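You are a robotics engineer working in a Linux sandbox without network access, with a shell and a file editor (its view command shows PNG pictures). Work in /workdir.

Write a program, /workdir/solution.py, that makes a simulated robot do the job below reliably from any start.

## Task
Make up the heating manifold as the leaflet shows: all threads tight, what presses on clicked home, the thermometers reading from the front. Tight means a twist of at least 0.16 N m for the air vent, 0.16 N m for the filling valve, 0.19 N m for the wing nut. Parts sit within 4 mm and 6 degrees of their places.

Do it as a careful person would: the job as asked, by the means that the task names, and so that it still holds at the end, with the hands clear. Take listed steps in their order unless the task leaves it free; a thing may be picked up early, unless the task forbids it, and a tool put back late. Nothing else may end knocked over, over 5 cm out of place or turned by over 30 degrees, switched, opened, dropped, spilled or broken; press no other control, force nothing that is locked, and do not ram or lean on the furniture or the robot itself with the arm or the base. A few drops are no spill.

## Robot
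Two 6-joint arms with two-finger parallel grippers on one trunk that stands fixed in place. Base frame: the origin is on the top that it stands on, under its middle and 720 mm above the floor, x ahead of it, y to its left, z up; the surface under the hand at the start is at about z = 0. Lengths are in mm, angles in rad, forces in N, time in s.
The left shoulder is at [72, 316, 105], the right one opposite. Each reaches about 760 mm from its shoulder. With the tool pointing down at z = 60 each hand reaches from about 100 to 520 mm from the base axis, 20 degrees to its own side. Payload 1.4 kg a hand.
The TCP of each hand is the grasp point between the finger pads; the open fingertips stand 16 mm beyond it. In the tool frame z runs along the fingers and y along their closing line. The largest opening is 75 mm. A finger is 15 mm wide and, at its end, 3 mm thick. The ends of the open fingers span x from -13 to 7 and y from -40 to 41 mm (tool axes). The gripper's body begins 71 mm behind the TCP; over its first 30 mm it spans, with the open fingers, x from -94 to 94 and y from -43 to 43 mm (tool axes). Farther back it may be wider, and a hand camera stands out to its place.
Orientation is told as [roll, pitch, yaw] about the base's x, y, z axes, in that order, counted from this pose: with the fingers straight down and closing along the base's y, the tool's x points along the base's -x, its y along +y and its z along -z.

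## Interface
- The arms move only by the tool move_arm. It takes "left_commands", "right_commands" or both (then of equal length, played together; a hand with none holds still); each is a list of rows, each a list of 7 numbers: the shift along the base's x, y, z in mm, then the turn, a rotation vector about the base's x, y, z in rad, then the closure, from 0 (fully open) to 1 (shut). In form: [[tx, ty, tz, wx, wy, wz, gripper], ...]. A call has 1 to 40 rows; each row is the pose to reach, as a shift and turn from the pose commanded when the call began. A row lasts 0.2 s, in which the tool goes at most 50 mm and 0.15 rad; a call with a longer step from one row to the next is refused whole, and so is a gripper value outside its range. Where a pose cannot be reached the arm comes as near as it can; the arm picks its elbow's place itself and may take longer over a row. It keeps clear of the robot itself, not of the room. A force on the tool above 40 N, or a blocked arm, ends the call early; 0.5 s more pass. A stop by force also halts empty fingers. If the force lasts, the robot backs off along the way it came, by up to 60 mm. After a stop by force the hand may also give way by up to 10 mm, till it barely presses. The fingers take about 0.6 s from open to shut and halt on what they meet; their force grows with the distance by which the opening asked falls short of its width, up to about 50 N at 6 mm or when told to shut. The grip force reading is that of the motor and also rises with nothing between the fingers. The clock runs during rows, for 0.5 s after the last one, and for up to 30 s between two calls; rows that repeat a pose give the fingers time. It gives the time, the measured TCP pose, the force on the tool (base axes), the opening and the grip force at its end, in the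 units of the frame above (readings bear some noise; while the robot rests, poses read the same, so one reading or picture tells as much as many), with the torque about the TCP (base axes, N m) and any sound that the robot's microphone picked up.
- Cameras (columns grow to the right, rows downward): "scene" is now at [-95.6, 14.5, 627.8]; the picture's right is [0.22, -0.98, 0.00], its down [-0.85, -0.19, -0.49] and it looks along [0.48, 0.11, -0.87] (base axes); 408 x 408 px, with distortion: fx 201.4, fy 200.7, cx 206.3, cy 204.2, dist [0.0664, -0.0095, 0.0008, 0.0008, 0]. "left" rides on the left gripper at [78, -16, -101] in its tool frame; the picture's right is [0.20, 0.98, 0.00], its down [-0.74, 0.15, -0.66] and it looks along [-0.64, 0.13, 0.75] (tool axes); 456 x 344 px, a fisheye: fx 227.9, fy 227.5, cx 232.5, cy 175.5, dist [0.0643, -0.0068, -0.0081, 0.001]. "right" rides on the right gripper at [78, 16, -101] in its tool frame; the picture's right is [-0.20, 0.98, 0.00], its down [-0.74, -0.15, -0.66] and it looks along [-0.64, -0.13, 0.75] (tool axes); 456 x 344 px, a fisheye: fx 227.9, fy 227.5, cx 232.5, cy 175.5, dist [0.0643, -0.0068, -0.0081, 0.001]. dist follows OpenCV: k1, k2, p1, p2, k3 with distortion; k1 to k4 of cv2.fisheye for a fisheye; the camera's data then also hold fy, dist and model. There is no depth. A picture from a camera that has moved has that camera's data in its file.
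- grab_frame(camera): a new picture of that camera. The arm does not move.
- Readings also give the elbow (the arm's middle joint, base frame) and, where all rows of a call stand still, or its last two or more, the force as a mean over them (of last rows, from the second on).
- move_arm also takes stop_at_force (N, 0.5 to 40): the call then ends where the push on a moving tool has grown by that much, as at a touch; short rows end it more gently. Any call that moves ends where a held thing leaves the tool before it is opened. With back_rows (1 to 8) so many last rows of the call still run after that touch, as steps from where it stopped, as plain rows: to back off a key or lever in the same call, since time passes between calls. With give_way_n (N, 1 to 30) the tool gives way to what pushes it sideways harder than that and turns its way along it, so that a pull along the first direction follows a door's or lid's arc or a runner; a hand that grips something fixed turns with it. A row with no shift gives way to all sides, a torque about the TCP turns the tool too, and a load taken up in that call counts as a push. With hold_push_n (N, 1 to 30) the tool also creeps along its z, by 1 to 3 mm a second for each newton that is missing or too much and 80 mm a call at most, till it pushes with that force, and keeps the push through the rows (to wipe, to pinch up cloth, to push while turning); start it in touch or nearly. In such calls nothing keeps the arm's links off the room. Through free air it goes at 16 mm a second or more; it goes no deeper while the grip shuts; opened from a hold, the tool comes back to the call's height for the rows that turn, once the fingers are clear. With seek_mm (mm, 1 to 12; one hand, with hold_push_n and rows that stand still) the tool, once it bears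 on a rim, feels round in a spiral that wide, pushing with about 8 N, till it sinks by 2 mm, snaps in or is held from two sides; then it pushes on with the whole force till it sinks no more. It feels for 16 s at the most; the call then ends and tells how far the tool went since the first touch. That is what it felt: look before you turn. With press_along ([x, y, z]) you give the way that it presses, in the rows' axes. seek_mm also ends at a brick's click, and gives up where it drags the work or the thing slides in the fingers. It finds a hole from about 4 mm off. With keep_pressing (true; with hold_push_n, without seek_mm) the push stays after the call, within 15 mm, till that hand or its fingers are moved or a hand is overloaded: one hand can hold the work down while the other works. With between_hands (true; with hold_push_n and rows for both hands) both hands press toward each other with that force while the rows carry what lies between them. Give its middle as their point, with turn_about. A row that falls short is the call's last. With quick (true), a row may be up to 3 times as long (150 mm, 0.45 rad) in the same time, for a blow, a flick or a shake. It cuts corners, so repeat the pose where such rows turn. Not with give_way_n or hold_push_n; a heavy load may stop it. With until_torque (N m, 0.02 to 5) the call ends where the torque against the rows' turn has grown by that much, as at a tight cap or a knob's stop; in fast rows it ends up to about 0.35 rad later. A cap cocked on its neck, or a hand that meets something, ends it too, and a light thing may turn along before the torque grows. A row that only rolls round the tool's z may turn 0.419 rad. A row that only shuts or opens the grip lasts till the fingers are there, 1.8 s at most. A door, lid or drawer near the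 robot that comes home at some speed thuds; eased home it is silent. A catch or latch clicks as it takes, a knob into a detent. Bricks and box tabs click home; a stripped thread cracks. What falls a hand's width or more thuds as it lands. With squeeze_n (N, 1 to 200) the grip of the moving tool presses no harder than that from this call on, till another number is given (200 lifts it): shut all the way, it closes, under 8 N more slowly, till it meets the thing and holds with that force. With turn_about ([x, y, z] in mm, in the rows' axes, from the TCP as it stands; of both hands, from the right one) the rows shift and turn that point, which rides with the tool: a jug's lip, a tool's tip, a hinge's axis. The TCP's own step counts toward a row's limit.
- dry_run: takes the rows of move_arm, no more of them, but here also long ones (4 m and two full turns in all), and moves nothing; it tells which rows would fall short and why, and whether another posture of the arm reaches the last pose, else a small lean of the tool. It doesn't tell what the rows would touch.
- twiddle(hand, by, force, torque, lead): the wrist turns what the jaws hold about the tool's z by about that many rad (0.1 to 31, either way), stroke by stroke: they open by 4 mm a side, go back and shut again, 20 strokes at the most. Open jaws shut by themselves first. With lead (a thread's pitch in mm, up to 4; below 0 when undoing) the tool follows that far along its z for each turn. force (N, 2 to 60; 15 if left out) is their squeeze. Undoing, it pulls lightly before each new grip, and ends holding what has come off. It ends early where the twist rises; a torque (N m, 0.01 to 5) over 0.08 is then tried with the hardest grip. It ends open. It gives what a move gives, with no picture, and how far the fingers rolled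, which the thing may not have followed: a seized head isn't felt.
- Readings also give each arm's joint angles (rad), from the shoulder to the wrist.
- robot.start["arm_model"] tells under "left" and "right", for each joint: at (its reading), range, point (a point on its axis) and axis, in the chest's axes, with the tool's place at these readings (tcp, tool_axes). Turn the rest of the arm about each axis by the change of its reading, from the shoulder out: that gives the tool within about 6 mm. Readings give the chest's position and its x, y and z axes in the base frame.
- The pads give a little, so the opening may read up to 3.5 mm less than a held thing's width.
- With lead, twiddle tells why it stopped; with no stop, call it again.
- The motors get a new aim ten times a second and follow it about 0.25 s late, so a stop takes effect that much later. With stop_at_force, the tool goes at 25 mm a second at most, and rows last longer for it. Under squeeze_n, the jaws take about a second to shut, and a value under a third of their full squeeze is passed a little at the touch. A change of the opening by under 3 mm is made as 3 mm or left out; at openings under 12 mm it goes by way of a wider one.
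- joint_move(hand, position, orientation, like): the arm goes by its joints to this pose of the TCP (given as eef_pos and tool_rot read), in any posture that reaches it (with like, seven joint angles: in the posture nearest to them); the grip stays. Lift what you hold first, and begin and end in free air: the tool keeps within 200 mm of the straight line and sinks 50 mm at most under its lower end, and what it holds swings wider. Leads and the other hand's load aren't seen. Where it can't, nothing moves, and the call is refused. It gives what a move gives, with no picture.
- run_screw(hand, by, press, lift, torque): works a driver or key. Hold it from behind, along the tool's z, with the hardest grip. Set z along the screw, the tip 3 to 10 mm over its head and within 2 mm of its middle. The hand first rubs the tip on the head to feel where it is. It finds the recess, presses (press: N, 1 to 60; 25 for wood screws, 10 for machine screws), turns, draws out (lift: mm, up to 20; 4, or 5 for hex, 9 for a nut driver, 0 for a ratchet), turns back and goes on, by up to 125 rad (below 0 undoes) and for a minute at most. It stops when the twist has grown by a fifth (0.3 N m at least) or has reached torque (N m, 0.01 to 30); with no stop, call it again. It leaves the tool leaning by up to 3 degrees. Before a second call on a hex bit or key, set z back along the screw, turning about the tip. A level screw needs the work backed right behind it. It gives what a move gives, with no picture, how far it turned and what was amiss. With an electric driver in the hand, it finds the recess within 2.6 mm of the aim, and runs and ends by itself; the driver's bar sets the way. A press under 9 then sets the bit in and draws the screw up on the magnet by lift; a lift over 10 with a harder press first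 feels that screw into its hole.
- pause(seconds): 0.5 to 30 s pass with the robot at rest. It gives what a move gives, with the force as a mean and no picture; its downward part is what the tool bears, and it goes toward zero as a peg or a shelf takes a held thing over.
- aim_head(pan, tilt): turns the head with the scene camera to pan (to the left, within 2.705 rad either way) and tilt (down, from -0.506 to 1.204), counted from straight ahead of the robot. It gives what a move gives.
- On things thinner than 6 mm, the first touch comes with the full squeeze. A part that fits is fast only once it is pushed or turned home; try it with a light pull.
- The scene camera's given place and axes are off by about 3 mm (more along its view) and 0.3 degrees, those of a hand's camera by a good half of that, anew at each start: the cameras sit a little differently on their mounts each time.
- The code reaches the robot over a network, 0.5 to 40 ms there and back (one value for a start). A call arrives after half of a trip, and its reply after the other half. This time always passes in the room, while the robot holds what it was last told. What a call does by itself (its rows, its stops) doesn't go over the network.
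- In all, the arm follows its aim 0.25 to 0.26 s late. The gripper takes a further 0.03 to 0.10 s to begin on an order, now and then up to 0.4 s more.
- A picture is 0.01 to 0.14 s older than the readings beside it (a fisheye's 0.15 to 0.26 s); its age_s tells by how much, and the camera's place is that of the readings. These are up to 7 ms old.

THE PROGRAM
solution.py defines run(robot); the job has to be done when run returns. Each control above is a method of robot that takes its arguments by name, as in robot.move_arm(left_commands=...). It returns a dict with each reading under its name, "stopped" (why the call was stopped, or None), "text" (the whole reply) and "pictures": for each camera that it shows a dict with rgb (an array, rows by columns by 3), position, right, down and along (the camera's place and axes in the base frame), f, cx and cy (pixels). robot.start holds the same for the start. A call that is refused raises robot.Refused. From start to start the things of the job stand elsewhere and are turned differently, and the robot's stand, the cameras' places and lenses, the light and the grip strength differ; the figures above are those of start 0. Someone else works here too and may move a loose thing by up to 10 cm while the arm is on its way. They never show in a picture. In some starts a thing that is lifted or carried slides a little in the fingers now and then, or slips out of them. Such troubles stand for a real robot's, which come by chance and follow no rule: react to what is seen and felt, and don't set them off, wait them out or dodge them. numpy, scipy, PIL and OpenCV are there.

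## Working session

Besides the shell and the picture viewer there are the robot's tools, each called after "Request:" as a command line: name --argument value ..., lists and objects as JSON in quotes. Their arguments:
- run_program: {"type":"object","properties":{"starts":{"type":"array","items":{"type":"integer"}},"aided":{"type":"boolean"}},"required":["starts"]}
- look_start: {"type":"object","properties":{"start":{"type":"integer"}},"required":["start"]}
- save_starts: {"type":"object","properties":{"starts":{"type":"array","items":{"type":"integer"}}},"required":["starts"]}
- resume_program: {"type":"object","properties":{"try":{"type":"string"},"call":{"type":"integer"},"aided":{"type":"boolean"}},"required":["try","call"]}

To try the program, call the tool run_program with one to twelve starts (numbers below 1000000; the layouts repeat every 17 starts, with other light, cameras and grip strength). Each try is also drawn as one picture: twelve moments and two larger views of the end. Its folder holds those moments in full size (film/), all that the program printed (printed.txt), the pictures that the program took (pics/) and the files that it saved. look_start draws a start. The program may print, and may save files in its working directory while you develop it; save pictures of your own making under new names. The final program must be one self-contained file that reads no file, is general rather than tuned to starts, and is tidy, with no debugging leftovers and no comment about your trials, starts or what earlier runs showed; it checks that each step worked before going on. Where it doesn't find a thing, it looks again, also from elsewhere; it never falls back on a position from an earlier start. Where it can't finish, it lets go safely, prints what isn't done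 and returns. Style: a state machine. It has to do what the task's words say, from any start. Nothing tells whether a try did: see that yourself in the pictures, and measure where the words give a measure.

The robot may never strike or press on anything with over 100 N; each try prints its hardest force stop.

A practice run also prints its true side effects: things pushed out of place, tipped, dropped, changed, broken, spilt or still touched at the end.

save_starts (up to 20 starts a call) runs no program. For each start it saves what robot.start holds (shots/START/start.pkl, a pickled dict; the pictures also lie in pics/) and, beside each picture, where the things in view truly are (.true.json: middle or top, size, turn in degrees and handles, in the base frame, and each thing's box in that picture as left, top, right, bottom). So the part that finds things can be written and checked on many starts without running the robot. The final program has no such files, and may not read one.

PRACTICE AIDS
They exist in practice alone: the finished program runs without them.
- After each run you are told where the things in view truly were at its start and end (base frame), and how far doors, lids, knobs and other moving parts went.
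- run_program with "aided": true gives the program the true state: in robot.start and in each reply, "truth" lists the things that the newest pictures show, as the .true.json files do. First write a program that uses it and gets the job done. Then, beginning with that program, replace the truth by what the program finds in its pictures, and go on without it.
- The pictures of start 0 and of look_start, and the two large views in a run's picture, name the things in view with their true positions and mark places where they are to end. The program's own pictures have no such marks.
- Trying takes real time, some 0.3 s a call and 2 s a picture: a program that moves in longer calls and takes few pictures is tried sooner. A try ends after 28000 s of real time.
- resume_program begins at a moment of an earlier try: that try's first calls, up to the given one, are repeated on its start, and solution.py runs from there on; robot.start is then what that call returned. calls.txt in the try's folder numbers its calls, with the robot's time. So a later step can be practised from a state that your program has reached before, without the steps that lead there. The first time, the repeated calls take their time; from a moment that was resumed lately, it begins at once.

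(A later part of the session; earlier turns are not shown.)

```bash
cd /workdir && cat src/g_room.py src/h_plan.py
```

```text
# ------------------------------------------------------------------------- what is known of the bench

HEAD_POST = np.array([(0.0, 0.0, 0.0), (-96.0, 14.0, 628.0)])


class Body:
    """A thing on the bench. A part has a kind, and a place once it sits on the manifold."""

    def __init__(self, shape, T, kind=None, merit=0.0):
        self.shape, self.pose, self.kind, self.merit = shape, T, kind, merit
        self.place = self.picture = self.fit = None
        self.views = []

    @property
    def middle(self):
        return apply(self.pose, self.kind.middle)

    @property
    def rest(self):
        return self.kind.rests[-1 if abs(self.pose[2, 2]) < 0.7 else 0]

    def overlaps(self, other):
        points = apply(inverse(self.pose) @ other.pose, other.kind.skin[0])
        return (self.shape.distance(points, 5.0) < 3).mean() > 0.22 or length(self.middle - other.middle) < 18

    def settled(self, eye):
        """Its pose, levelled and slid along the line of sight from eye till it rests on the bench."""
        rest, ray = self.rest, self.middle - eye
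        middle = apply(rest, self.kind.middle)
        axis = 0 if rest is self.kind.rests[0] else 2
        yaw = heading(self.pose[:3, axis]) - heading(rest[:3, axis])
        return shift(*(eye + ray * (middle[2] - eye[2]) / ray[2])) @ spin(EZ, yaw) @ shift(*-middle) @ rest


def in_camera(picture, bodies):
    return [(body.shape, inverse(picture.pose) @ body.pose) for body in bodies]


def segment_distance(p, a, b):
    t = np.clip(((p - a) * (b - a)).sum(-1) / ((b - a) ** 2).sum(-1), 0, 1)
    return np.linalg.norm(p - a - t[..., None] * (b - a), axis=-1)


class Sweep:
    """A picture made ready for searching: a grid of rays, and which of them no known body accounts for."""

    def __init__(self, picture, bodies):
        self.picture, self.pitch = picture, 3 if picture.fisheye else 1
        self.uv = np.stack(np.meshgrid(*[np.arange(0, n, self.pitch) for n in picture.size]), -1)
        self.rays = picture.rays(self.uv.reshape(-1, 2))
        self.open = picture.inside(self.uv)
        self.hide(picture.hand + in_camera(picture, bodies))

    def hide(self, bodies):
        index = np.nonzero(self.open.ravel())[0]
        self.open.ravel()[index[first_hit(bodies, self.rays[index])[1] >= 0]] = False

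    def shows(self, uv):
        x, y = (np.clip(np.rint(uv[..., k] / self.pitch).astype(int), 0, self.open.shape[1 - k] - 1) for k in (0, 1))
        return self.open[y, x]

    def spots(self, colour, height, wanted, pitch):
        """Places on the bench where a point at this height would show in this colour."""
        picture = self.picture
        rays = self.rays[(self.open & (picture.suit(self.uv, colour) > 0.45)).ravel()] @ picture.pose[:3, :3].T
        rays = rays[rays[:, 2] < -0.35]
        p = picture.pose[:3, 3] + rays * (height - picture.pose[2, 3]) / rays[:, 2:]
        return np.unique(np.rint(p[wanted(p)] * (1, 1, 0) / pitch), axis=0) * pitch

    def scores(self, skin, T, spots):
        """For a shape at T above each spot: the area that shows in the right colours, and its share of all."""
        picture, (point, normal, colour, area) = self.picture, skin
        point, normal, camera = apply(T, point), normal @ T[:3, :3].T, inverse(picture.pose)
        facing = unit(picture.pose[:3, 3] - spots) @ normal.T
        centre = apply(camera, spots).astype(np.float32)[:, None]
        uv, rim = (picture.pixels(centre + (p @ camera[:3, :3].T).astype(np.float32)) for p in (point, point + 5 * normal))
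        front = np.maximum(facing, 0) * (colour != ANY)
        right = (front * self.shows(uv) * (2 * picture.suit(uv, colour) - 1)).sum(1)
        spill = ((np.abs(facing) < 0.3) * self.shows(rim) * picture.suit(rim, colour)).sum(1)
        return (right - 0.5 * spill) * area, right / (front.sum(1) + 1e-6)

    def guesses(self, skin, rest, key, colour, yaws, wanted, pitch=5.0, count=6, apart=20.0):
        """The likeliest poses of a shape that rests in this way, by colour alone; two headings for each place."""
        key = apply(rest, key)
        spots = self.spots(colour, key[2], wanted, pitch)
        if not len(spots):
            return []
        turns = [spin(EZ, yaw) @ shift(-key[0], -key[1]) @ rest for yaw in yaws]
        if len(spots) > 60 and len(turns) > 1:
            rough = [column[::4] for column in skin[:3]] + [skin[3]]
            best = np.max([self.scores(rough, T, spots)[0] for T in turns], 0)
            spots = spots[np.argsort(-best)[:max(60, 25 * count)]]
        score, share = np.array([self.scores(skin, T, spots) for T in turns]).transpose(1, 0, 2)
        found = []
        for _ in range(count):
            turn, spot = np.unravel_index(np.argmax(score), score.shape)
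            if score[turn, spot] <= 0:
                break
            near = np.linalg.norm(spots - spots[spot], axis=1) < apart
            other = np.where(np.outer(np.abs(wrap(yaws - yaws[turn])) > 1, near), score, -np.inf)
            pairs = [(turn, spot), np.unravel_index(np.argmax(other), score.shape)]
            pairs = pairs[:1 + (other.max() > 0.5 * score[turn, spot])]
            found += [shift(*spots[s]) @ turns[t] for t, s in pairs if share[t, s] > 0.12]
            score[:, near] = -np.inf
        return found

    def parts(self, kind, wanted, bodies, count=6, floor=0.0):
        """Parts of this kind that the picture may show, the most convincing first."""
        picture, found = self.picture, []
        others = picture.hand + in_camera(picture, bodies)
        for rest, (key, colour) in itertools.product(kind.rests, kind.keys):
            span = pi if len(kind.turns) == 2 else 2 * pi
            yaws = np.arange(0, span, min(pi / 12, 12 / kind.size.max()))
            yaws = yaws[:1] if kind.round and rest is kind.rests[0] else yaws
            for T in self.guesses(kind.skin, shift(z=floor) @ rest, key, colour, yaws, wanted, count=count):
                part = self.measure(kind, T, others, spans=(7, 4, 2.5, 2) if picture.fisheye else (3, 2, 1.5))
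                if part.merit > 0.12:
                    found.append(part)
        return sorted(found, key=lambda part: -part.merit)

    def measure(self, kind, T, others, spans):
        """The part fitted to the picture from the resting pose T on, with a merit from 0 to 1."""
        picture = self.picture
        roll = 0.2 if abs(T[2, 2]) < 0.5 else 0.01
        along = unit(np.cross(np.cross(EZ, T[:3, 2]), EZ)) if roll > 0.1 else EX
        axes = picture.pose[:3, :3].T @ np.array([along, np.cross(EZ, along), EZ]).T
        T = inverse(picture.pose) @ T
        middle = shift(*kind.middle)
        prior = information([12, 12, 2.0, roll, 0.015, 0.3], axes)
        lever = np.eye(6)
        lever[:3, 3:] = np.cross((T @ middle - T)[:3, 3], np.eye(3))
        fit = fit_edges(picture, kind.shape, T, lever.T @ prior @ lever, others, spans=spans)
        T = kind.levelled(picture.pose @ fit.pose)
        spot = T[None, :3, 3] * (1, 1, 0)
        share = self.scores(kind.skin, shift(*-spot[0]) @ T, spot)[1][0]
        for patch in kind.patches:
            share *= 0.15 + 0.85 * ramp(self.scores(patch, shift(*-spot[0]) @ T, spot)[1][0], -0.7, -0.1)
        part = Body(kind.shape, T, kind, fit.support ** 2 * math.sqrt(max(share, 0)) * min(1.0, fit.count / 18))
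        part.picture, part.fit = picture, fit
        return part


def dial_heading(picture, T):
    """The pose of a thermometer, turned so that its x axis points to the top of the dial, and how clear that is."""
    r, a = np.meshgrid(np.arange(2, 16.1, 0.5), np.radians(np.arange(360)), indexing='ij')
    x, y = r * np.cos(a), r * np.sin(a)
    p = apply(inverse(picture.pose) @ T, np.stack([x, y, 0 * x + 26.1], -1))
    seen = first_hit(picture.hand, unit(p.reshape(-1, 3)))[0].reshape(r.shape) > np.linalg.norm(p, axis=-1)
    light = picture.colour_at(picture.pixels(p)).min(-1)
    ink = np.clip(1 - light / np.median(light, 1, keepdims=True), 0, 0.5) * seen
    ticks = (r > 12.5) * (np.abs(wrap(a)) < 2.3) * np.exp(-(r * wrap(a, pi / 6)) ** 2)
    text = np.exp(-((x + 9) / 3.3) ** 4 - (y / 4.8) ** 4)
    needle = (r < 10.5) * np.exp(-(r * wrap(a - 1.49)) ** 2)
    marks = (2 * ticks + 0.5 * text + needle) * np.sqrt(r)
    marks, ink = (v - v.mean(1, keepdims=True) for v in (marks, ink * np.sqrt(r)))
    match = np.fft.irfft((np.fft.rfft(ink) * np.fft.rfft(marks).conj()).sum(0)) / (length(ink) * length(marks) + 1e-9)
    return T @ spin(EZ, np.radians(np.argmax(match))), float(match.max())


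class Room:
    """The plate, the leaflet, the parts and the two arms, and how much room they leave."""

    def __init__(self, arms):
        self.arms, self.parts = arms, []
        self.plate = self.leaflet = None

    def bodies(self, without=None):
        carried = [arm.load for arm in self.arms]
        return [body for body in [self.plate, self.leaflet] + self.parts
                if body is not None and body is not without and body not in carried]

    def gap(self, points, without=None, reach=45.0, bench=True):
        """Distance of points from the bench and what stands on it."""
        gap = np.minimum(points[:, 2], reach) if bench else np.full(len(points), reach)
        for body in self.bodies(without):
            radius = length(body.shape.high - body.shape.low) / 2 + reach
            centre = apply(body.pose, (body.shape.high + body.shape.low) / 2)
            near = np.nonzero(((points - centre) ** 2).sum(1) < radius ** 2)[0]
            if len(near):
                gap[near] = np.minimum(gap[near], body.shape.distance(apply(inverse(body.pose), points[near]), reach))
        return gap

    def robot_gap(self, arm, points, centres):
        """Distance of points (n, m, 3) from the head's post, the arm's own base and upper arm, and the other arm."""
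        shoulder, elbow = centres[:, None, 0], centres[:, None, 1]
        limbs = [(*HEAD_POST, 48), (shoulder, elbow, 40), (shoulder, shoulder + EZ, 52)]
        for other in self.arms:
            limbs.append((arm_base(other.hand) * (1, 1, 0), arm_base(other.hand) * (1, 1, 0.6), 48))
            if other is not arm:
                T, chain = other.tool(links=True)
                chain = [*chain, T[:3, 3]]
                limbs += [(a, b, r) for a, b, r in zip(chain, chain[1:], (52, 45, 45, 125))]
        return np.min([segment_distance(points, a, b) - r for a, b, r in limbs], 0)

    def clearance(self, arm, q, opening, without=None, load=None, tips=0.0):
        """For each posture in q, the least gap between the arm, with its load (points, tool axes), and all else.

        tips is allowed in addition between the fingers and the bench top.
        """
        if not len(q):
            return np.zeros(0)
        T, centres = arm.tool(q, links=True)
        balls = hand_balls(arm.hand, round(opening))
        if load is not None:
            balls = np.vstack([balls, np.c_[load, np.zeros(len(load))]])
        points, radius = apply(T, balls[:, :3]), balls[:, 3]
        own = (self.robot_gap(arm, points, centres) - radius).min(1)
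        t = np.array([0.3, 0.6, 1.0])[:, None]
        links = np.concatenate([centres[:, 1:2] + t * (centres[:, 2:3] - centres[:, 1:2]), centres[:, 3:]], 1)
        own = np.minimum(own, (segment_distance(links, *HEAD_POST) - 85).min(1))
        points, radius = np.concatenate([points, links], 1), np.r_[radius, np.full(4, 36.0)]
        gap = self.gap(points.reshape(-1, 3), without, 55.0).reshape(len(q), -1)
        gap = np.where((gap == points[..., 2]) & (radius == 0), gap + tips, gap)
        return np.minimum(own, (gap - radius).min(1))

    def on_bench(self, p):
        """Which points lie where a loose part could be, within the arms' reach and before the leaflet."""
        flat = p[:, :2]
        reach = np.min([np.linalg.norm(flat - arm_base(hand)[:2], axis=1) for hand in SIDE], 0)
        ok = (reach < 730) & (reach > 60) & (flat[:, 0] > 40) & (np.abs(flat[:, 1]) < 720)
        if self.leaflet is not None:
            local = apply(inverse(self.leaflet.pose), p)
            ok &= (local[:, 0] < 0) | (np.abs(local[:, 1]) > 211)
        return ok & (np.linalg.norm(flat, axis=1) > 60)

    def add(self, found):
        """Takes in newly seen parts; of two that claim the same room, the more convincing one stays."""
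        for part in found:
            rivals = [other for other in self.parts if other.overlaps(part) or part.overlaps(other)]
            twin = next((other for other in rivals if other.kind is part.kind and other.rest is part.rest), part)
            part.views = twin.views
            if part.merit > 0.6 and part.kind.size.max() < 120 and all(view is not part.picture for view, _ in part.views):
                part.views.append((part.picture, apply(part.fit.pose, part.kind.middle)))
            if all(other.place is None and other.merit < part.merit for other in rivals):
                self.parts = [other for other in self.parts if other not in rivals] + [part]

    def keep_best(self):
        """Forgets the least convincing parts of each kind of which too many were seen."""
        ranked = sorted(self.parts, key=lambda part: (part.place is None, -part.merit))
        self.parts = [part for kind in KINDS.values() for part in [p for p in ranked if p.kind is kind][:kind.count]]


# ------------------------------------------------------------------------------------------- planning

HOVER = 45.0
PARKED = np.array([-1.0, -0.15, 1.25, 1.1, pi / 2, 0.0])
REGRASP_COST = 4.0


class Move:
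    """One pick and place: the arm, the number of the grasp, the opening before it, and the poses the part may end in."""

    def __init__(self, arm, grasp_number, opening, targets, final, cost):
        self.arm, self.number, self.opening = arm, grasp_number, opening
        self.targets, self.final, self.cost = targets, final, cost


def load_points(arm):
    return None if arm.load is None else apply(arm.held, arm.load.kind.hull)


def column(arm, T, heights):
    """The postures with the tool at these heights above T."""
    return arm.near_joints(np.array([shift(z=h) @ T for h in heights]))


def posture_cost(arm, T):
    """How awkward it is to work with the tool at T; infinite where the arm can't."""
    room = np.minimum(leeway(arm.joints(T)), leeway(arm.joints(shift(z=12) @ T)) + 0.015)
    return np.where(room > 0.04, 1.5 * ramp(-room, -0.2, -0.04) ** 2 + 2 * (1 + T[..., 2, 2]), np.inf)


def bench_cost(kind, T):
    """For each grasp of a part that rests at T: how near the hand comes to the bench, and how lopsided it holds."""
    tools, cost = T @ kind.grasps, np.full(len(kind.grasps), np.inf)
    index = np.nonzero((tools[:, 2, 2] < -0.4) & (np.abs(tools[:, 2, 1]) < (0.55 if kind.round else 0.2))
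                       & ((abs(T[2, 2]) < 0.5) | ~kind.loose))[0]
    for width in np.unique(kind.widths[index]):
        some = index[kind.widths[index] == width]
        balls = hand_balls('right', round(min(width + 16, OPEN)))
        height = apply(tools[some], balls[:, :3])[..., 2] - balls[:, 3]
        tips, body = height[:, balls[:, 2] > -12].min(1), height[:, balls[:, 2] <= -12].min(1)
        cost[some] = np.where((tips > 0.5) & (body > 2.5), 2 * ramp(-body, -14, -2.5) ** 2 + ramp(-tips, -3, 0), np.inf)
    return cost + 8 * tools[:, 2, 1] ** 2 + 4.0 * kind.loose


def mount_cost(arm, kind, T):
    """Beyond posture_cost: pressing and turning go best with the tool upright and the wrist above the work."""
    cost = posture_cost(arm, T)
    if kind.joint != 'lay':
        wrist = T[..., :2, 3] * 0 + TOOL * T[..., :2, 2] + (kind.joint == 'press') * TOOL_OFFSET * T[..., :2, 0]
        cost = cost + (np.linalg.norm(wrist, axis=-1) / 55) ** 2
    return cost


class Planner:
    """Chooses grasps, places to set a part down on the way, and paths."""

    def __init__(self, room):
        self.room = room
        self.random = np.random.default_rng(1)
        self.views = self.random.uniform([-1.5, -0.6, 0.6, 0.0, 0.8, -1.9], [1.7, 1.1, 2.3, 1.45, 2.34, 1.9], (24000, 6))

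    def margin(self, arm, q, opening, load):
        return self.room.clearance(arm, q, opening, load=load) - 30 * (leeway(q) < 0.02)

    def route(self, arm, goal, opening, start=None, load=None):
        """A clear path to the posture goal that the robot's guard lets pass, or None."""
        check = start is None
        start, load = arm.q if check else start, load_points(arm) if check else load
        ends = self.margin(arm, np.array([start, goal]), opening, load)
        if ends[1] < 0:
            return None
        swing = np.array([550, 550, 450, 300, 250, 130]) + (0 if load is None else np.abs(load).max())

        def clear(a, b):
            q = np.linspace(a, b, int(np.abs(b - a) @ swing / 22) + 3)
            need = np.min([np.full(len(q), 16.0)] + [gap - 2 + 0.04 * np.abs(q - end) @ swing
                                                     for gap, end in zip(ends, (start, goal))], 0)
            return all((self.margin(arm, q[k::4], opening, load) > need[k::4]).all() for k in (2, 0, 1, 3))

        def lifted(q, height):
            return column(arm, arm.tool(q), [height])[0]

        def trials():
            yield []
            for height in (40, 80, 130, 190):
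                up = [lifted(q, max(15.0, height + 70 - arm.tool(q)[2, 3])) for q in (start, goal)]
                yield from ([up[1]], [up[0]], up)
            for _ in range(60):
                up = [lifted(q, self.random.uniform(20, 160)) for q in (start, goal)]
                via = (up[0] + up[1]) / 2 + self.random.normal(0, 1, 6) * (0.35, 0.2, 0.3, 0.3, 0.3, 0.5)
                yield [up[0], np.clip(via, LOWEST + 0.1, HIGHEST - 0.1), up[1]]

        refusals = 0
        for vias in trials():
            path = [start, *vias, goal]
            if all(clear(a, b) for a, b in zip(path, path[1:])):
                if not check or arm.would_pass(path[1:]):
                    return path[1:]
                refusals += 1
                if refusals > 3:
                    break
        return None

    def room_cost(self, arm, T, opening, without=None, heights=(0, 15, 30, HOVER)):
        """How tight it is for the hand to come down to T and go up again; infinite where it would touch."""
        q = column(arm, T, heights)
        gap = self.room.clearance(arm, q, opening, without, tips=6.0).min()
        return 3 * ramp(-gap, -7, -1) ** 2 if gap > 1 and leeway(q).min() > 0.02 else np.inf

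    def opening_for(self, arm, part, number):
        """The opening that leaves most room round the part for this grasp, and its cost."""
        T, width = part.pose @ part.kind.grasps[number], part.kind.widths[number]
        cost, opening = min((self.room_cost(arm, T, min(width + spare, OPEN)) + extra, min(width + spare, OPEN))
                            for spare, extra in ((22, 0), (14, 0.4)))
        return opening, cost

    def placing(self, arm, part, tools, final, width):
        """Of these tool poses for setting a part down, the number of the best and its cost."""
        cost = mount_cost(arm, part.kind, tools) if final else posture_cost(arm, tools)
        best, lowest = None, np.inf
        for k in np.argsort(cost)[:12]:
            if cost[k] >= lowest:
                break
            total = cost[k] + self.room_cost(arm, tools[k], min(width + 10, OPEN), part)
            if total < lowest:
                best, lowest = k, total
        return best, lowest

    def stations(self, part):
        """Free places on the bench in each way that the part can rest there, with a cost for each."""
        kind, room = part.kind, self.room
        spots = np.array([(x, y, 0.0) for x in range(130, 531, 25) for y in range(-550, 551, 25)])
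        reach = np.min([np.linalg.norm(spots[:, :2] - arm_base(hand)[:2], axis=1) for hand in SIDE], 0)
        gap = room.gap(spots + 20 * EZ, part, 110.0, bench=False) - kind.size[:2].min() / 2
        keep = (reach > 190) & (reach < 440) & (gap > 22) & room.on_bench(spots)
        spots = spots[keep][np.argsort(-gap[keep])]
        chosen = []
        for spot in spots:
            if all(length(spot - other) > 45 for other in chosen):
                chosen.append(spot)
        poses, costs, rests = [], [], []
        for number, rest in enumerate(kind.rests):
            yaws = [0] if kind.alike and number == 0 else np.arange(12) * pi / 6
            T = np.array([shift(*spot) @ spin(EZ, yaw) @ rest for spot in chosen for yaw in yaws]).reshape(-1, 4, 4)
            hull = apply(T, kind.hull[:24])
            gap = room.gap(hull.reshape(-1, 3), part, 50.0, bench=False).reshape(hull.shape[:2])
            for foot in [arm_base(hand) for hand in SIDE] + [0 * EX]:
                gap = np.minimum(gap, np.linalg.norm(hull[..., :2] - foot[:2], axis=2) - 90)
            gap = gap.min(1)
            poses, rests = poses + list(T[gap > 14]), rests + [number] * int((gap > 14).sum())
            costs += list(1.5 * ramp(-gap[gap > 14], -50, -14) ** 2)
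        poses = np.array(poses).reshape(-1, 4, 4)
        return poses, np.array(costs) + np.linalg.norm(poses[:, :2, 3] - part.pose[:2, 3], axis=1) / 600, np.array(rests)

    def plan(self, part, goal, banned=()):
        """The next move on the part's cheapest way to its goal, or None. banned lists (hand, grasp) that failed."""
        kind, arms = part.kind, self.room.arms
        count = kind.family.max() + 1
        first = np.unique(kind.family, return_index=True)[1]
        here = bench_cost(kind, part.pose)
        picks = np.array([here + posture_cost(arm, part.pose @ kind.grasps) for arm in arms])
        for hand, number in banned:
            picks[[arm.hand for arm in arms].index(hand), number] += 6
        goals = goal @ kind.turns
        mounts = np.array([np.where(kind.loose[first], np.inf, mount_cost(arm, kind, goals[:, None] @ kind.grasps[first]).min(0))
                           for arm in arms])
        poses, tolls, visits = np.zeros((0, 4, 4)), np.zeros(0), np.zeros((2, 0, count))
        openings, checked = {}, set()
        for _ in range(150):
            onward, stop = mounts, None
            for _ in range(2 if len(poses) else 0):
                value = (visits + onward[:, None]).min((0, 2)) + tolls + REGRASP_COST
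                stop = visits + value[:, None]
                onward = np.minimum(mounts, stop.min(1))
            total = picks + onward[:, kind.family]
            a, number = np.unravel_index(np.argmin(total), total.shape)
            if total[a, number] > 6.5 and 'stations' not in checked:
                checked.add('stations')
                poses, tolls, rests = self.stations(part)
                visits = self.visit_costs(kind, poses, rests)
                continue
            if total[a, number] == np.inf:
                return None
            arm, family, width = arms[a], kind.family[number], kind.widths[number]
            if (a, number) not in openings:
                openings[a, number], extra = self.opening_for(arm, part, number)
                picks[a, number] += extra
                continue
            final = mounts[a, family] <= onward[a, family]
            station = -1 if final else int(np.argmin(stop[a, :, family]))
            last = (a, family) if final else np.unravel_index(np.argmin(visits[:, station] + mounts), mounts.shape)
            if mounts[last] < np.inf and last not in checked:
                checked.add(last)
                tools = goals @ kind.grasps[first[last[1]]]
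                mounts[last] = self.placing(arms[last[0]], part, tools, True, kind.widths[first[last[1]]])[1]
                continue
            targets = goals if final else poses[station] @ (kind.turns if kind.alike and not kind.loose[number] else kind.turns[:1])
            if not final and (a, station, family) not in checked:
                checked.add((a, station, family))
                targets = targets[bench_cost_of(kind, targets, number) < np.inf]
                visits[a, station, family] += max(0, self.placing(arm, part, targets @ kind.grasps[number], False, width)[1]
                                                  - visits[a, station, family])
                continue
            if not final:
                cost = bench_cost_of(kind, targets, number)
                targets = targets[cost < cost.min() + 1.5]
            return Move(arm, number, openings[a, number], targets, final, total[a, number])
        return None

    def visit_costs(self, kind, poses, rests):
        """For each arm, station and family of grasps: the cost of working there, were nothing else in the way."""
        costs = np.full((len(self.room.arms), len(poses), kind.family.max() + 1), np.inf)
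        for number, rest in enumerate(kind.rests):
            base, some = bench_cost(kind, rest), np.nonzero(rests == number)[0]
            usable = np.nonzero(base < np.inf)[0]
            tools = poses[some, None] @ kind.grasps[usable]
            for a, arm in enumerate(self.room.arms):
                cost = posture_cost(arm, tools) + base[usable]
                for k, family in enumerate(kind.family[usable]):
                    costs[a, some, family] = np.minimum(costs[a, some, family], cost[:, k])
        return costs

    def viewpoints(self, arm, picture, points):
        """Postures in free air, and for each how well its camera would see each of the points (0 to 1)."""
        T = arm.tool(self.views)
        camera = T @ arm.mount
        keep = (T[:, 2, 3] > 135) & (T[:, 2, 2] < -0.55) & (camera[:, 2, 3] > 190) & (camera[:, 2, 3] < 330)
        q, camera = self.views[keep], camera[keep]
        sweep = Sweep(picture, [])
        sweep.open = cv2.erode(sweep.open.astype(np.uint8), np.ones((11, 11), np.uint8), borderValue=0) > 0
        p = apply(inverse(camera), points).astype(np.float32)
        distance = np.linalg.norm(p, axis=2)
        steep = (camera[:, 2, 3, None] - points[:, 2]) / distance
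        return q, sweep.shows(picture.pixels(p)) * ramp(-distance, -440, -310) * ramp(steep, 0.45, 0.65)


def bench_cost_of(kind, poses, number):
    return np.array([bench_cost(kind, T)[number] for T in poses])
```

```bash
cd /workdir && cat src/i_job.py dev/logger.py dev/x_survey.py dev/fake.py dev/pv.py dev/p1.py dev/vw.py dev/ev.py
```

```text
# -------------------------------------------------------------------------------------------- the job


def say(*words):
    print(*words, flush=True)


class Bench:
    """Getting to know the bench: where the plate, the leaflet and the parts are, and how the arms' readings err."""

    def __init__(self, robot):
        self.robot = robot
        self.arms = [Arm(robot, hand) for hand in SIDE]
        self.room = Room(self.arms)
        self.planner, self.calibration = Planner(self.room), Calibration(self.arms)
        self.plate = Shape(plate_solids(), 4)
        self.sample = {}

    def travel(self, arm, goal, opening=None, rest=3):
        """Takes the arm to a posture by a clear path."""
        for other in self.arms:
            if other is not arm and np.abs(other.q - PARKED).max() > 0.2 and other.load is None:
                self.park(other)
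        arm.anchor()
        path = self.planner.route(arm, goal, max(arm.opening if opening is None else opening, arm.width))
        if path is None:
            raise Trouble(f'the {arm.hand} arm has no clear way')
        arm.follow(path, opening, rest)

    def park(self, arm):
        arm.anchor()
        path = self.planner.route(arm, PARKED, arm.width)
        arm.follow(path or self.way_up(arm) + [PARKED], rest=0)

    @staticmethod
    def way_up(arm):
        """A way straight up and back from wherever the arm is, to above everything."""
        path = list(column(arm, arm.tool(), [40, 90]))
        return path + [np.r_[path[-1][0], PARKED[1:5], path[-1][5]]]

    def clear_the_view(self):
        for arm in self.arms:
            arm.anchor()
            arm.follow(self.way_up(arm) + [PARKED], OPEN, rest=0)

    def head_sweep(self, pan):
        self.robot.aim_head(pan=pan, tilt=1.0)
        self.robot.pause(seconds=0.5)
        return Sweep(Picture(self.robot.grab_frame(camera='scene')['pictures']['scene']), self.room.bodies())

    def find_fixture(self, sweep, shape, key, colour, wanted, spread, spans):
        camera = inverse(sweep.picture.pose)
        guesses = sweep.guesses(shape.skin(600), np.eye(4), key, colour, np.arange(-0.4, 0.41, 0.05), wanted, 8, 4, 30)
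        fits = [fit_edges(sweep.picture, shape, camera @ T, information(spread, camera[:3, :3]), spans=spans) for T in guesses]
        fit = max(fits, key=lambda fit: fit.support * fit.count, default=None)
        if fit is None or fit.support < 0.7:
            return None
        T = sweep.picture.pose @ fit.pose
        return Body(shape, shift(*T[:2, 3]) @ spin(EZ, heading(T[:3, 0])))

    def find_fixtures(self):
        """Finds the plate, the leaflet and the bars with the head's camera."""
        room = self.room
        for pan in (0.0, 0.5, -0.5, 0.25, -0.25):
            sweep = self.head_sweep(pan)
            room.plate = room.plate or self.find_fixture(sweep, self.plate, (-BAR_X, 60, PLATE_TOP), BLUE, room.on_bench,
                                                         [15, 15, 2, 0.005, 0.005, 0.1], (5, 3, 2, 1.5))
            room.leaflet = room.leaflet or self.find_fixture(sweep, LEAFLET, (10, 0, 17), WHITE, room.on_bench,
                                                             [25, 25, 2, 0.005, 0.02, 0.1], (10, 7, 5, 3, 2))
            if room.plate and room.leaflet:
                sweep.hide(in_camera(sweep.picture, room.bodies()))
                for kind in self.missing(['red bar', 'blue bar']):
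                    room.add(sweep.parts(kind, room.on_bench, room.bodies(), 2)[:1])
                if not self.missing(['red bar', 'blue bar']):
                    return
        if not (room.plate and room.leaflet):
            raise Trouble('the plate or the leaflet is not to be seen')

    def missing(self, names=KINDS, merit=0.2):
        return [KINDS[name] for name in names
                if sum(part.kind.name == name and part.merit > merit for part in self.room.parts) < KINDS[name].count]

    def tour(self, arm, postures):
        """Pictures from these postures, taken in a short round; those that can't be reached are left out."""
        postures = list(postures)
        while postures:
            k = int(np.argmin([(np.abs(q - arm.q) * (2.5, 2, 2, 1, 1, 1)).max() for q in postures]))
            try:
                self.travel(arm, postures.pop(k), OPEN)
            except Trouble:
                continue
            yield arm.look()

    def free_views(self, arm, postures):
        return self.room.clearance(arm, postures, OPEN) > 18

    def calibrate(self, arm):
        """Looks at the plate from several sides and fits the error of the arm's readings to what is seen."""
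        room, pictures, found = self.room, [], 0
        self.sample[arm] = arm.look()
        points = apply(room.plate.pose, [(x, y, PLATE_TOP) for x in (-70, 0, 70) for y in (-110, 0, 110)])
        postures, sight = self.planner.viewpoints(arm, self.sample[arm], points)
        postures = postures[np.argsort(-sight.sum(1))[:160]]
        weights = np.array([2, 2, 2, 1, 1, 0.7])
        for picture in self.tour(arm, spread_out(postures[self.free_views(arm, postures)] * weights, 7) / weights):
            pictures.append(picture)
            found += self.sight_plate(picture, wide=found < 3)
        if found < 3:
            raise Trouble(f'the {arm.hand} camera does not make out the plate')
        arm.find_mount(pictures)
        self.recalibrate()
        return pictures

    def sight_plate(self, picture, wide):
        """Adds a sighting of the plate to the calibration; wide allows for a camera pose that is still rough."""
        room = self.room
        picture.update()
        T = inverse(picture.pose) @ room.plate.pose
        starts = [spin(axis, 0.06) @ T for axis in (EX, -EX, EY, -EY)] * wide + [T]
        others = picture.hand + in_camera(picture, room.bodies(room.plate)) * (not wide)
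        fits = [fit_edges(picture, self.plate, S, information([20] * 3 + [0.1] * 3), others, anchor=T,
                          spans=(20, 14, 10, 6, 4, 2.5, 2)) for S in starts]
        fit = max(fits, key=lambda fit: fit.count)
        if fit.support < 0.7 or fit.count < 120:
            return False
        self.calibration.sightings.append((picture, fit))
        self.recalibrate()
        return True

    def recalibrate(self):
        """Refits the arms' errors to all that they have seen so far, and moves the parts to suit."""
        self.calibration.landmarks = [(apply(part.rest, part.kind.middle)[2], part.views)
                                      for part in self.room.parts if len(part.views) > 1]
        self.calibration.solve(self.room.plate.pose)
        for part in self.room.parts:
            if part.picture.arm is not None:
                part.picture.update()
                part.pose = part.picture.pose @ part.fit.pose
                part.pose = part.settled(part.picture.pose[:3, 3])

    def cells(self):
        """A grid of points over the part of the bench on which loose parts may lie."""
        p = np.array([(x, y, 15.0) for x in range(90, 760, 40) for y in range(-700, 701, 40)])
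        return p[self.room.on_bench(p) & (self.room.plate.shape.distance(apply(inverse(self.room.plate.pose), p)) > 10)]

    def scan(self, arm, points, kinds, wanted, enough=lambda: False, most=9):
        """Looks at these points from as few postures as will do, and takes in the parts seen."""
        postures, sight = self.planner.viewpoints(arm, self.sample[arm], points)
        sight *= self.planner.random.uniform(0.8, 1, (len(sight), 1))
        chosen, seen = [], np.zeros(len(points))
        while len(chosen) < most:
            gain = np.maximum(sight - seen, 0).sum(1)
            k = int(np.argmax(gain))
            if gain[k] < max(0.3, 0.012 * len(points)):
                break
            if self.free_views(arm, postures[k:k + 1])[0]:
                chosen.append(postures[k])
                seen = np.maximum(seen, np.minimum(1.4 * sight[k], 1))
            sight[k] = 0
        for picture in self.tour(arm, chosen):
            self.take_in(picture, kinds, wanted)
            if enough():
                return

    def take_in(self, picture, kinds, wanted):
        """Adds the parts of these kinds that the picture shows to what is known."""
        picture.update()
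        room, eye = self.room, picture.pose[:3, 3]
        fixed = [body for body in room.bodies() if body.kind is None or body.kind not in kinds or body.place is not None]
        sweep = Sweep(picture, fixed)
        for kind in kinds:
            found = sweep.parts(kind, lambda p: wanted(p) & (np.linalg.norm(p - eye, axis=1) < 450), fixed, kind.count + 1)
            room.add(found)
            sure = [part for part in found if part.merit > 0.45 and part in room.parts]
            fixed = fixed + sure
            sweep.hide(in_camera(picture, sure))
        self.recalibrate()

    def survey(self, arm, kinds):
        cells = self.cells()
        cells = cells[cells[:, 1] * SIDE[arm.hand] < 30]
        for picture in self.calibrate(arm):
            self.take_in(picture, kinds, self.room.on_bench)
        self.scan(arm, cells, kinds, self.room.on_bench)


# ---- development logging
import pickle, time
np.set_printoptions(precision=3, suppress=True, linewidth=200)
_LOG = open('log.txt', 'w'); _PICS = []; _T0 = time.time(); _ROB = {}
def log(*a):
    _LOG.write('%6.0f %5.0f %3d ' % (time.time() - _T0, _ROB.get('t', 0), _ROB.get('n', 0)) + ' '.join(str(np.round(x, 3)) if isinstance(x, (float, np.ndarray)) else str(x) for x in a) + '\n'); _LOG.flush()
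class Spy:
    def __init__(s, r): s._r = r; s.start = r.start; s.Refused = r.Refused; s.f = open('calls.pkl', 'wb')
    def __getattr__(s, k):
        def call(**kw):
            o = getattr(s._r, k)(**kw); _ROB['n'] = _ROB.get('n', 0) + 1; _ROB['t'] = o.get('t', _ROB.get('t', 0))
            if k == 'grab_frame': _ROB['pic'] = o['pictures'][kw['camera']]
            else: pickle.dump((_ROB['n'], k, kw, {a: b for a, b in o.items() if a != 'pictures'}), s.f); s.f.flush()
            return o
        return call
_look = Arm.look; _PF = open('pics.pkl', 'wb')
def look(self):
    p = _look(self); d = dict(_ROB['pic']); d['rgb'] = cv2.imencode('.jpg', d['rgb'][..., ::-1], [cv2.IMWRITE_JPEG_QUALITY, 97, cv2.IMWRITE_JPEG_SAMPLING_FACTOR, cv2.IMWRITE_JPEG_SAMPLING_FACTOR_444])[1]
    pickle.dump(dict(n=_ROB['n'], data=d, pose=p.pose, mount=self.mount, width=self.width, hand=self.hand, q=self.slackened(), held=self.held, load=self.load and self.load.kind.name, state=_ROB['dump']() if 'dump' in _ROB else None), _PF); _PF.flush()
    return p
Arm.look = look
def dump(b):
    r = b.room
    return dict(plate=r.plate and r.plate.pose, leaflet=r.leaflet and r.leaflet.pose, parts=[(p.kind.name, p.pose, p.merit, p.place, any(p is a.load for a in b.arms)) for p in r.parts],
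                arms=[(a.error, a.mount, a.lags, a.q) for a in b.arms])
def run(robot):
    b = Bench(Spy(robot)); _ROB['dump'] = lambda: dump(b)
    b.clear_the_view(); log('parked')
    b.find_fixtures(); log('fixtures', b.room.plate.pose[:2, 3], b.room.leaflet.pose[:2, 3], [(p.kind.name, round(p.merit, 2)) for p in b.room.parts])
    for arm in b.arms:
        b.survey(arm, list(KINDS.values())); log('cal', arm.hand, arm.error, arm.mount[:3, 3])
    for p in sorted(b.room.parts, key=lambda p: (p.kind.name, -p.merit)): log(p.kind.name, p.merit, p.middle.round(), round(p.pose[2, 2], 2))
    b.room.keep_best(); pickle.dump(dump(b), open('state.pkl', 'wb'))
    print([k.name for k in b.missing()])
"""offline stand-in robot: python3 dev/fake.py START [program]"""
import sys,os,pickle,json,glob,time
sys.path.insert(0,'/workdir/dev')
from tk import *
COL={WOOD:(205,172,140),RED:(190,35,30),BLUE:(40,80,200),BRASS:(200,160,60),WHITE:(235,235,235),DARK:(45,45,48),STEEL:(185,185,188),GREY:(150,150,152),HAND:(35,35,35),HOLE:(120,120,120),ANY:(170,170,170)}
NAMES={'red-ended bar':'red bar','blue-ended bar':'blue bar'}
def layout(st):
    f=f'/workdir/v/layouts.pkl'
    L=pickle.load(open(f,'rb')) if os.path.exists(f) else {}
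    if st%17 in L: return L[st%17]
    from crops import truth
    parts=[]
    for t in truth(st):
        n=NAMES.get(t['name'],t['name'])
        if n not in KINDS: continue
        k=KINDS[n];rest=k.rests[1] if len(k.rests)>1 and abs(t['centre'][2]-k.middle[2])>1.9 or n=='wing nut' else k.rests[0]
        m=apply(rest,k.middle);parts.append((n,shift(t['centre'][0],t['centre'][1])@spin(EZ,np.radians(t['yaw']+90*('bar' in n or 'unit' in n or 'clamp' in n)))@shift(-m[0],-m[1])@rest))
    y={0:55,1:-46,4:-150}[st%17]
    return dict(plate=shift(402,y),leaflet=shift(605,y-20),parts=parts)
class Thing:
    def __init__(s,n,T): s.kind=KINDS[n];s.shape=s.kind.shape;s.pose=T;s.hand=None;s.fixed=False
class Fake:
    class Refused(Exception): pass
    def __init__(s,st):
        s.rng=np.random.default_rng(st);s.s0=pickle.load(open(f'/workdir/shots/{st%17}/start.pkl','rb'));L=layout(st)
        s.things=[Thing(*p[:2]) for p in L['parts']];s.plate=L['plate'];s.fixed=[(Shape(plate_solids()),L['plate']),(LEAFLET,L['leaflet'])]
        s.t=0;s.pan=0.222;s.arm={}
        for h in SIDE:
            a=Arm(type('R',(),dict(start=s.s0)),h);a.error=USUAL_ERROR+np.r_[s.rng.normal(size=6),np.random.default_rng(st).normal(size=9)]*ERROR_SPREAD*.6
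            a.nominal=a.mount;a.mount=nudged(a.mount,s.rng.normal(size=6)*[1.5,1.5,1.5,.002,.002,.002]);a.cmd=forward(h,a.q);a.moment=np.zeros(3);s.arm[h]=a
        s.rays={};s.start=s.reply();s.start['pictures']=s.s0['pictures'];s.clock=time.process_time()
    def reply(s,stopped=None,text=''):
        o=dict(stopped=stopped,text=text,t=s.t)
        for h,a in s.arm.items():
            T=forward(h,a.q);o.update({h+'_eef_pos':T[:3,3].round(1),h+'_tool_rot':np.round(roll_pitch_yaw(T),3),h+'_width':a.width,h+'_force':s.rng.normal(size=3)*.5,h+'_mean force':s.rng.normal(size=3)*.2,h+'_moment':a.moment,h+'_grasp_force':20.0*any(t.hand==h for t in s.things)})
        s.clock=time.process_time();return o
    def think(s): s.t+=min(30,time.process_time()-s.clock)
    def step(s,h,T):
        a=s.arm[h];aim=backward(h,T)
        if leeway(aim)<0: return 'falls short'
        fr=FRICTION+s.rng.normal(size=6)*.003;q=np.clip(a.q,aim-fr,aim+fr);q=np.where(np.abs(aim-a.aim)>1e-3,q,a.q);a.aim=aim
        a.sense=np.clip(a.sense+(q-a.q)/PLAY,-1,1);a.q=q;a.cmd=T;tool=a.tool()
        for t in s.things:
            if t.hand==h: t.pose=tool@t.held
        P=hand_balls(h,round(a.width));p=apply(tool,P[:,:3]);g=(p[:,2]-P[:,3]).min();w='table'
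        for sh,B,n in [(*f,'fixture') for f in s.fixed]+[(t.shape,t.pose,t.kind.name) for t in s.things if t.hand!=h]:
            d=(sh.distance(apply(inverse(B),p),40)-P[:,3]).min()
            if d<g: g,w=d,n
        if g<-1.5: print('   FAKE: %s hand %.1f into %s at t=%.0f'%(h,g,w,s.t))
    def grip(s,h,w):
        a=s.arm[h];tool=a.tool();mine=[t for t in s.things if t.hand==h]
        if mine:
            t=mine[0]
            if w>a.width+1: t.hand=None;a.width=w;s.release(t)
            return
        if w<a.width:
            for t in s.things:
                p=apply(inverse(tool)@t.pose,t.shape.skin(3000)[0]) if length(t.pose[:3,3]-tool[:3,3])<220 else np.zeros((0,3))
                p=p[(p[:,2]<14)&(p[:,2]>-20)&(p[:,0]<7)&(p[:,0]>-3-(14-p[:,2]))&(np.abs(p[:,1])<a.width/2+2)]
                if len(p) and np.ptp(p[:,1])>w:
                    off=(p[:,1].max()+p[:,1].min())/2*(not t.fixed);t.held=shift(y=-off)@inverse(tool)@t.pose;t.hand=h;a.width=np.ptp(p[:,1])-1.5
                    print('   FAKE: took',t.kind.name,'off %.1f'%off);return
        a.width=w
    def release(s,t):
        P=inverse(s.plate)@t.pose;print('   FAKE: let go',t.kind.name,'at',P[:3,3].round(1),'tilt %.2f'%angle_between(P[:3,2],EZ),'yaw %.2f'%heading(P[:3,0]))
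        if abs(P[0,3]-25)<120 and abs(P[1,3])<175: t.fixed=True;return
        if t.pose[2,2]>.9: t.pose=shift(*t.pose[:2,3])@spin(EZ,heading(t.pose[:3,0]))
        else: t.pose[2,3]-=apply(t.pose,t.shape.corners)[:,2].min()
    def move_arm(s,left_commands=None,right_commands=None,**kw):
        s.think();text=''
        for h,rows in (('left',left_commands),('right',right_commands)):
            if rows is None: continue
            rows=np.array(rows,float);assert 1<=len(rows)<=40 and rows[:,6].min()>=0 and rows[:,6].max()<=1
            T0=s.arm[h].cmd;Ts=[T0]+[nudged(T0,r[:6]) for r in rows]
            for A,B in zip(Ts,Ts[1:]):
                d=difference(A,B);assert length(d[:3])<=50 and (length(d[3:])<=.15 or angle_between(A[:3,2],B[:3,2])<.01 and length(d[3:])<=.419),d
            for T,r in zip(Ts[1:],rows):
                s.t+=.2;text=s.step(h,T) or '';s.grip(h,OPEN*(1-r[6]))
                if text: print('   FAKE:',text);break
        s.t+=.5;return s.reply(None,text)
    def dry_run(s,**kw): return dict(text='all fine')
    def joint_move(s,hand,position,orientation,like=None):
        s.think();s.step(hand,reported_pose({hand+'_eef_pos':position,hand+'_tool_rot':orientation},hand));s.t+=1;return s.reply()
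    def pause(s,seconds): s.think();s.t+=seconds;return s.reply()
    def aim_head(s,pan,tilt): s.think();s.pan=pan;s.t+=1;return s.reply()
    def grab_frame(s,camera):
        s.think();d=dict(s.s0['pictures'][camera]);bodies=s.fixed+[(t.shape,t.pose) for t in s.things]
        if camera=='scene':
            C=told=spin(EZ,s.pan-s.s0['head pan, tilt'][0])@Picture(d).pose
        else:
            a=s.arm[camera];C=a.tool()@a.mount;told=forward(camera,a.q)@a.nominal;bodies=bodies+[(hand_shape(round(a.width)),a.tool())]
        if camera not in s.rays:
            p=Picture(d);s.rays[camera]=p.rays(np.stack(np.meshgrid(*[np.arange(n) for n in p.size]),-1).reshape(-1,2))
        rays=s.rays[camera];depth=np.full(len(rays),np.inf);col=np.full(len(rays),WOOD)
        for sh,T in bodies:
            B=inverse(C)@T;c=apply(B,(sh.low+sh.high)/2);r=length(sh.high-sh.low)/2
            i=np.nonzero((c@c-np.maximum(rays@c,0)**2<r*r))[0]
            dd,cc=first_hit([(sh,B)],rays[i]);m=dd<depth[i];depth[i[m]]=dd[m];col[i[m]]=cc[m]
        im=np.array([COL[k] for k in range(ANY+1)],np.float32)[col].reshape(d['rgb'].shape)
        d.update(rgb=np.clip(cv2.GaussianBlur(im,(0,0),.7)+s.rng.normal(size=im.shape)*2,0,255).astype(np.uint8),position=told[:3,3],right=told[:3,0],down=told[:3,1],along=told[:3,2])
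        s.clock=time.process_time();return dict(pictures={camera:d})
if __name__=='__main__':
    import runpy
    st=int(sys.argv[1]);os.makedirs(f'/workdir/v/f{st}',exist_ok=True);os.chdir(f'/workdir/v/f{st}')
    R=Fake(st);runpy.run_path(sys.argv[2] if len(sys.argv)>2 else '/workdir/solution.py')['run'](R)
    print('t',R.t)
    for h,a in R.arm.items(): print('true',h,a.error,a.mount[:3,3])
"""helpers to read a run's logged pictures"""
from tk import *
def records(f):
    f=open(f,'rb');out=[]
    while True:
        try: out.append(pickle.load(f))
        except Exception: return out
def rundir(r,st): return f'/workdir/v/f{st}' if r=='f' else f'/workdir/runs/{int(r):03d}_start{st}'
def pics(r,st): return records(rundir(r,st)+'/pics.pkl')
def calls(r,st): return records(rundir(r,st)+'/calls.pkl')
def picture(rec):
    d=dict(rec['data']);d['rgb']=cv2.imdecode(d['rgb'],1)[...,::-1];p=Picture(d);p.pose=rec['pose'];p.hand=[(hand_shape(round(rec['width'])),inverse(rec['mount']))];return p
PLATE=Shape(plate_solids(),4)
def bodies_of(state,parts=True):
    B=[Body(PLATE,state['plate']),Body(LEAFLET,state['leaflet'])]
    for n,T,m,place,held in state['parts'] if parts else []:
        if not held: b=Body(KINDS[n].shape,T,KINDS[n],m);b.place=place;B.append(b)
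    return B
def shown(rec,state=None,s=1,crop=None):
    p=picture(rec);items=in_camera(p,bodies_of(state or rec['state']))
    if rec['load']: items=[(KINDS[rec['load']].shape,inverse(rec['mount'])@rec['held'])]+items
    return overlay(p,items,s,crop,others=p.hand,allv=True)
"""offline planner test on surveyed layouts"""
from pv import *
def goals(plate):
    G=[('control unit',shift(UNIT_X,0,PLATE_TOP)),('red bar',shift(BAR_X,0,20)),('blue bar',shift(-BAR_X,0,20))]
    G+=[('clamp',shift(0,y,46)) for y in (120,-120)]+[('wing nut',shift(0,y,63)) for y in (120,-120)]
    G+=[('flow meter',shift(BAR_X,y,59)) for y in CIRCUITS]+[('actuator',shift(-BAR_X,y,59)) for y in CIRCUITS]
    G+=[('red thermometer',shift(BAR_X,160,62)),('blue thermometer',shift(-BAR_X,160,62)),('filling valve',shift(-BAR_X,-160,62)),('air vent',shift(BAR_X,-160,62))]
    return [(n,plate@T) for n,T in G]
def test(st,L):
    s0=pickle.load(open(f'/workdir/shots/{st%17}/start.pkl','rb'));b=Bench(type('R',(),dict(start=s0)));room=b.room
    room.plate=Body(b.plate,L['plate']);room.leaflet=Body(LEAFLET,L['leaflet']);room.parts=[Body(KINDS[p[0]].shape,p[1],KINDS[p[0]],1) for p in L['parts']]
    for a in b.arms: a.q=PARKED.copy()
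    out=[]
    for n,goal in goals(L['plate']):
        C=[p for p in room.parts if p.kind.name==n and p.place is None]
        if not C: out.append(n+' none');continue
        part=C[0];txt=n+' (%d,%d)'%tuple(part.middle[:2]);t=time.time()
        for k in range(5):
            m=b.planner.plan(part,goal)
            if m is None: txt+=' FAIL';break
            G=part.kind.grasps[m.number];i,c=b.planner.placing(m.arm,part,m.targets@G,m.final,part.kind.widths[m.number])
            if i is None: txt+=' NOPLACE';break
            txt+=' | %s %.1f t%d>%d'%(m.arm.hand[0],m.cost,np.degrees(np.arccos(-(part.pose@G)[2,2])),np.degrees(np.arccos(-(m.targets[i]@G)[2,2])))+'L'*int(part.kind.loose[m.number]);part.pose=m.targets[i]
            if m.final: break
            txt+=' (%d,%d)'%tuple(part.middle[:2])
        part.pose=goal;part.place=1;out.append(txt+' %.0fs'%(time.time()-t))
    return out
if __name__=='__main__':
    for a in sys.argv[1:]:
        r,st=a.split(':');print(a);print('\n'.join(test(int(st),pickle.load(open(rundir(r,int(st))+'/state.pkl','rb')))))
import sys;sys.path.insert(0,'/workdir/dev')
from base import *
from PIL import Image,ImageDraw
np.set_printoptions(precision=3,suppress=True,linewidth=200)
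def sheet(ims,cols,out='/workdir/v/a.png',labels=None):
    w=max(i.shape[1] for i in ims);h=max(i.shape[0] for i in ims);rows=(len(ims)+cols-1)//cols
    W=Image.new('RGB',(w*cols,h*rows));d=ImageDraw.Draw(W)
    for k,i in enumerate(ims):
        W.paste(Image.fromarray(np.ascontiguousarray(i)),((k%cols)*w,(k//cols)*h))
        if labels: d.text(((k%cols)*w+3,(k//cols)*h+2),str(labels[k]),fill=(0,255,0),stroke_width=1,stroke_fill=(0,0,0))
    W.save(out)
def up(i,s): return cv2.resize(i,None,fx=s,fy=s,interpolation=cv2.INTER_CUBIC)
from pv import *
from crops import truth
def report(r,st):
    S=pickle.load(open(rundir(r,st)+'/state.pkl','rb'));TR=truth(st);e=[];low=[]
    for n,T,m,_,_ in S['parts']:
        c=apply(T,KINDS[n].middle);t=min(TR,key=lambda t:length(t['centre']-c))
        if length(t['centre']-c)<25: e.append((c-t['centre'])[:2])
        if m<.6: low.append('%s %.2f'%(n,m))
    e=np.array(e);print(st,len(S['parts']),len(e),'mean',e.mean(0).round(1),'sd',e.std(0).round(1),'max',np.abs(e-e.mean(0)).max().round(1),low)
    return S
if __name__=='__main__':
    for st in sys.argv[2:]: report(sys.argv[1],int(st))
```

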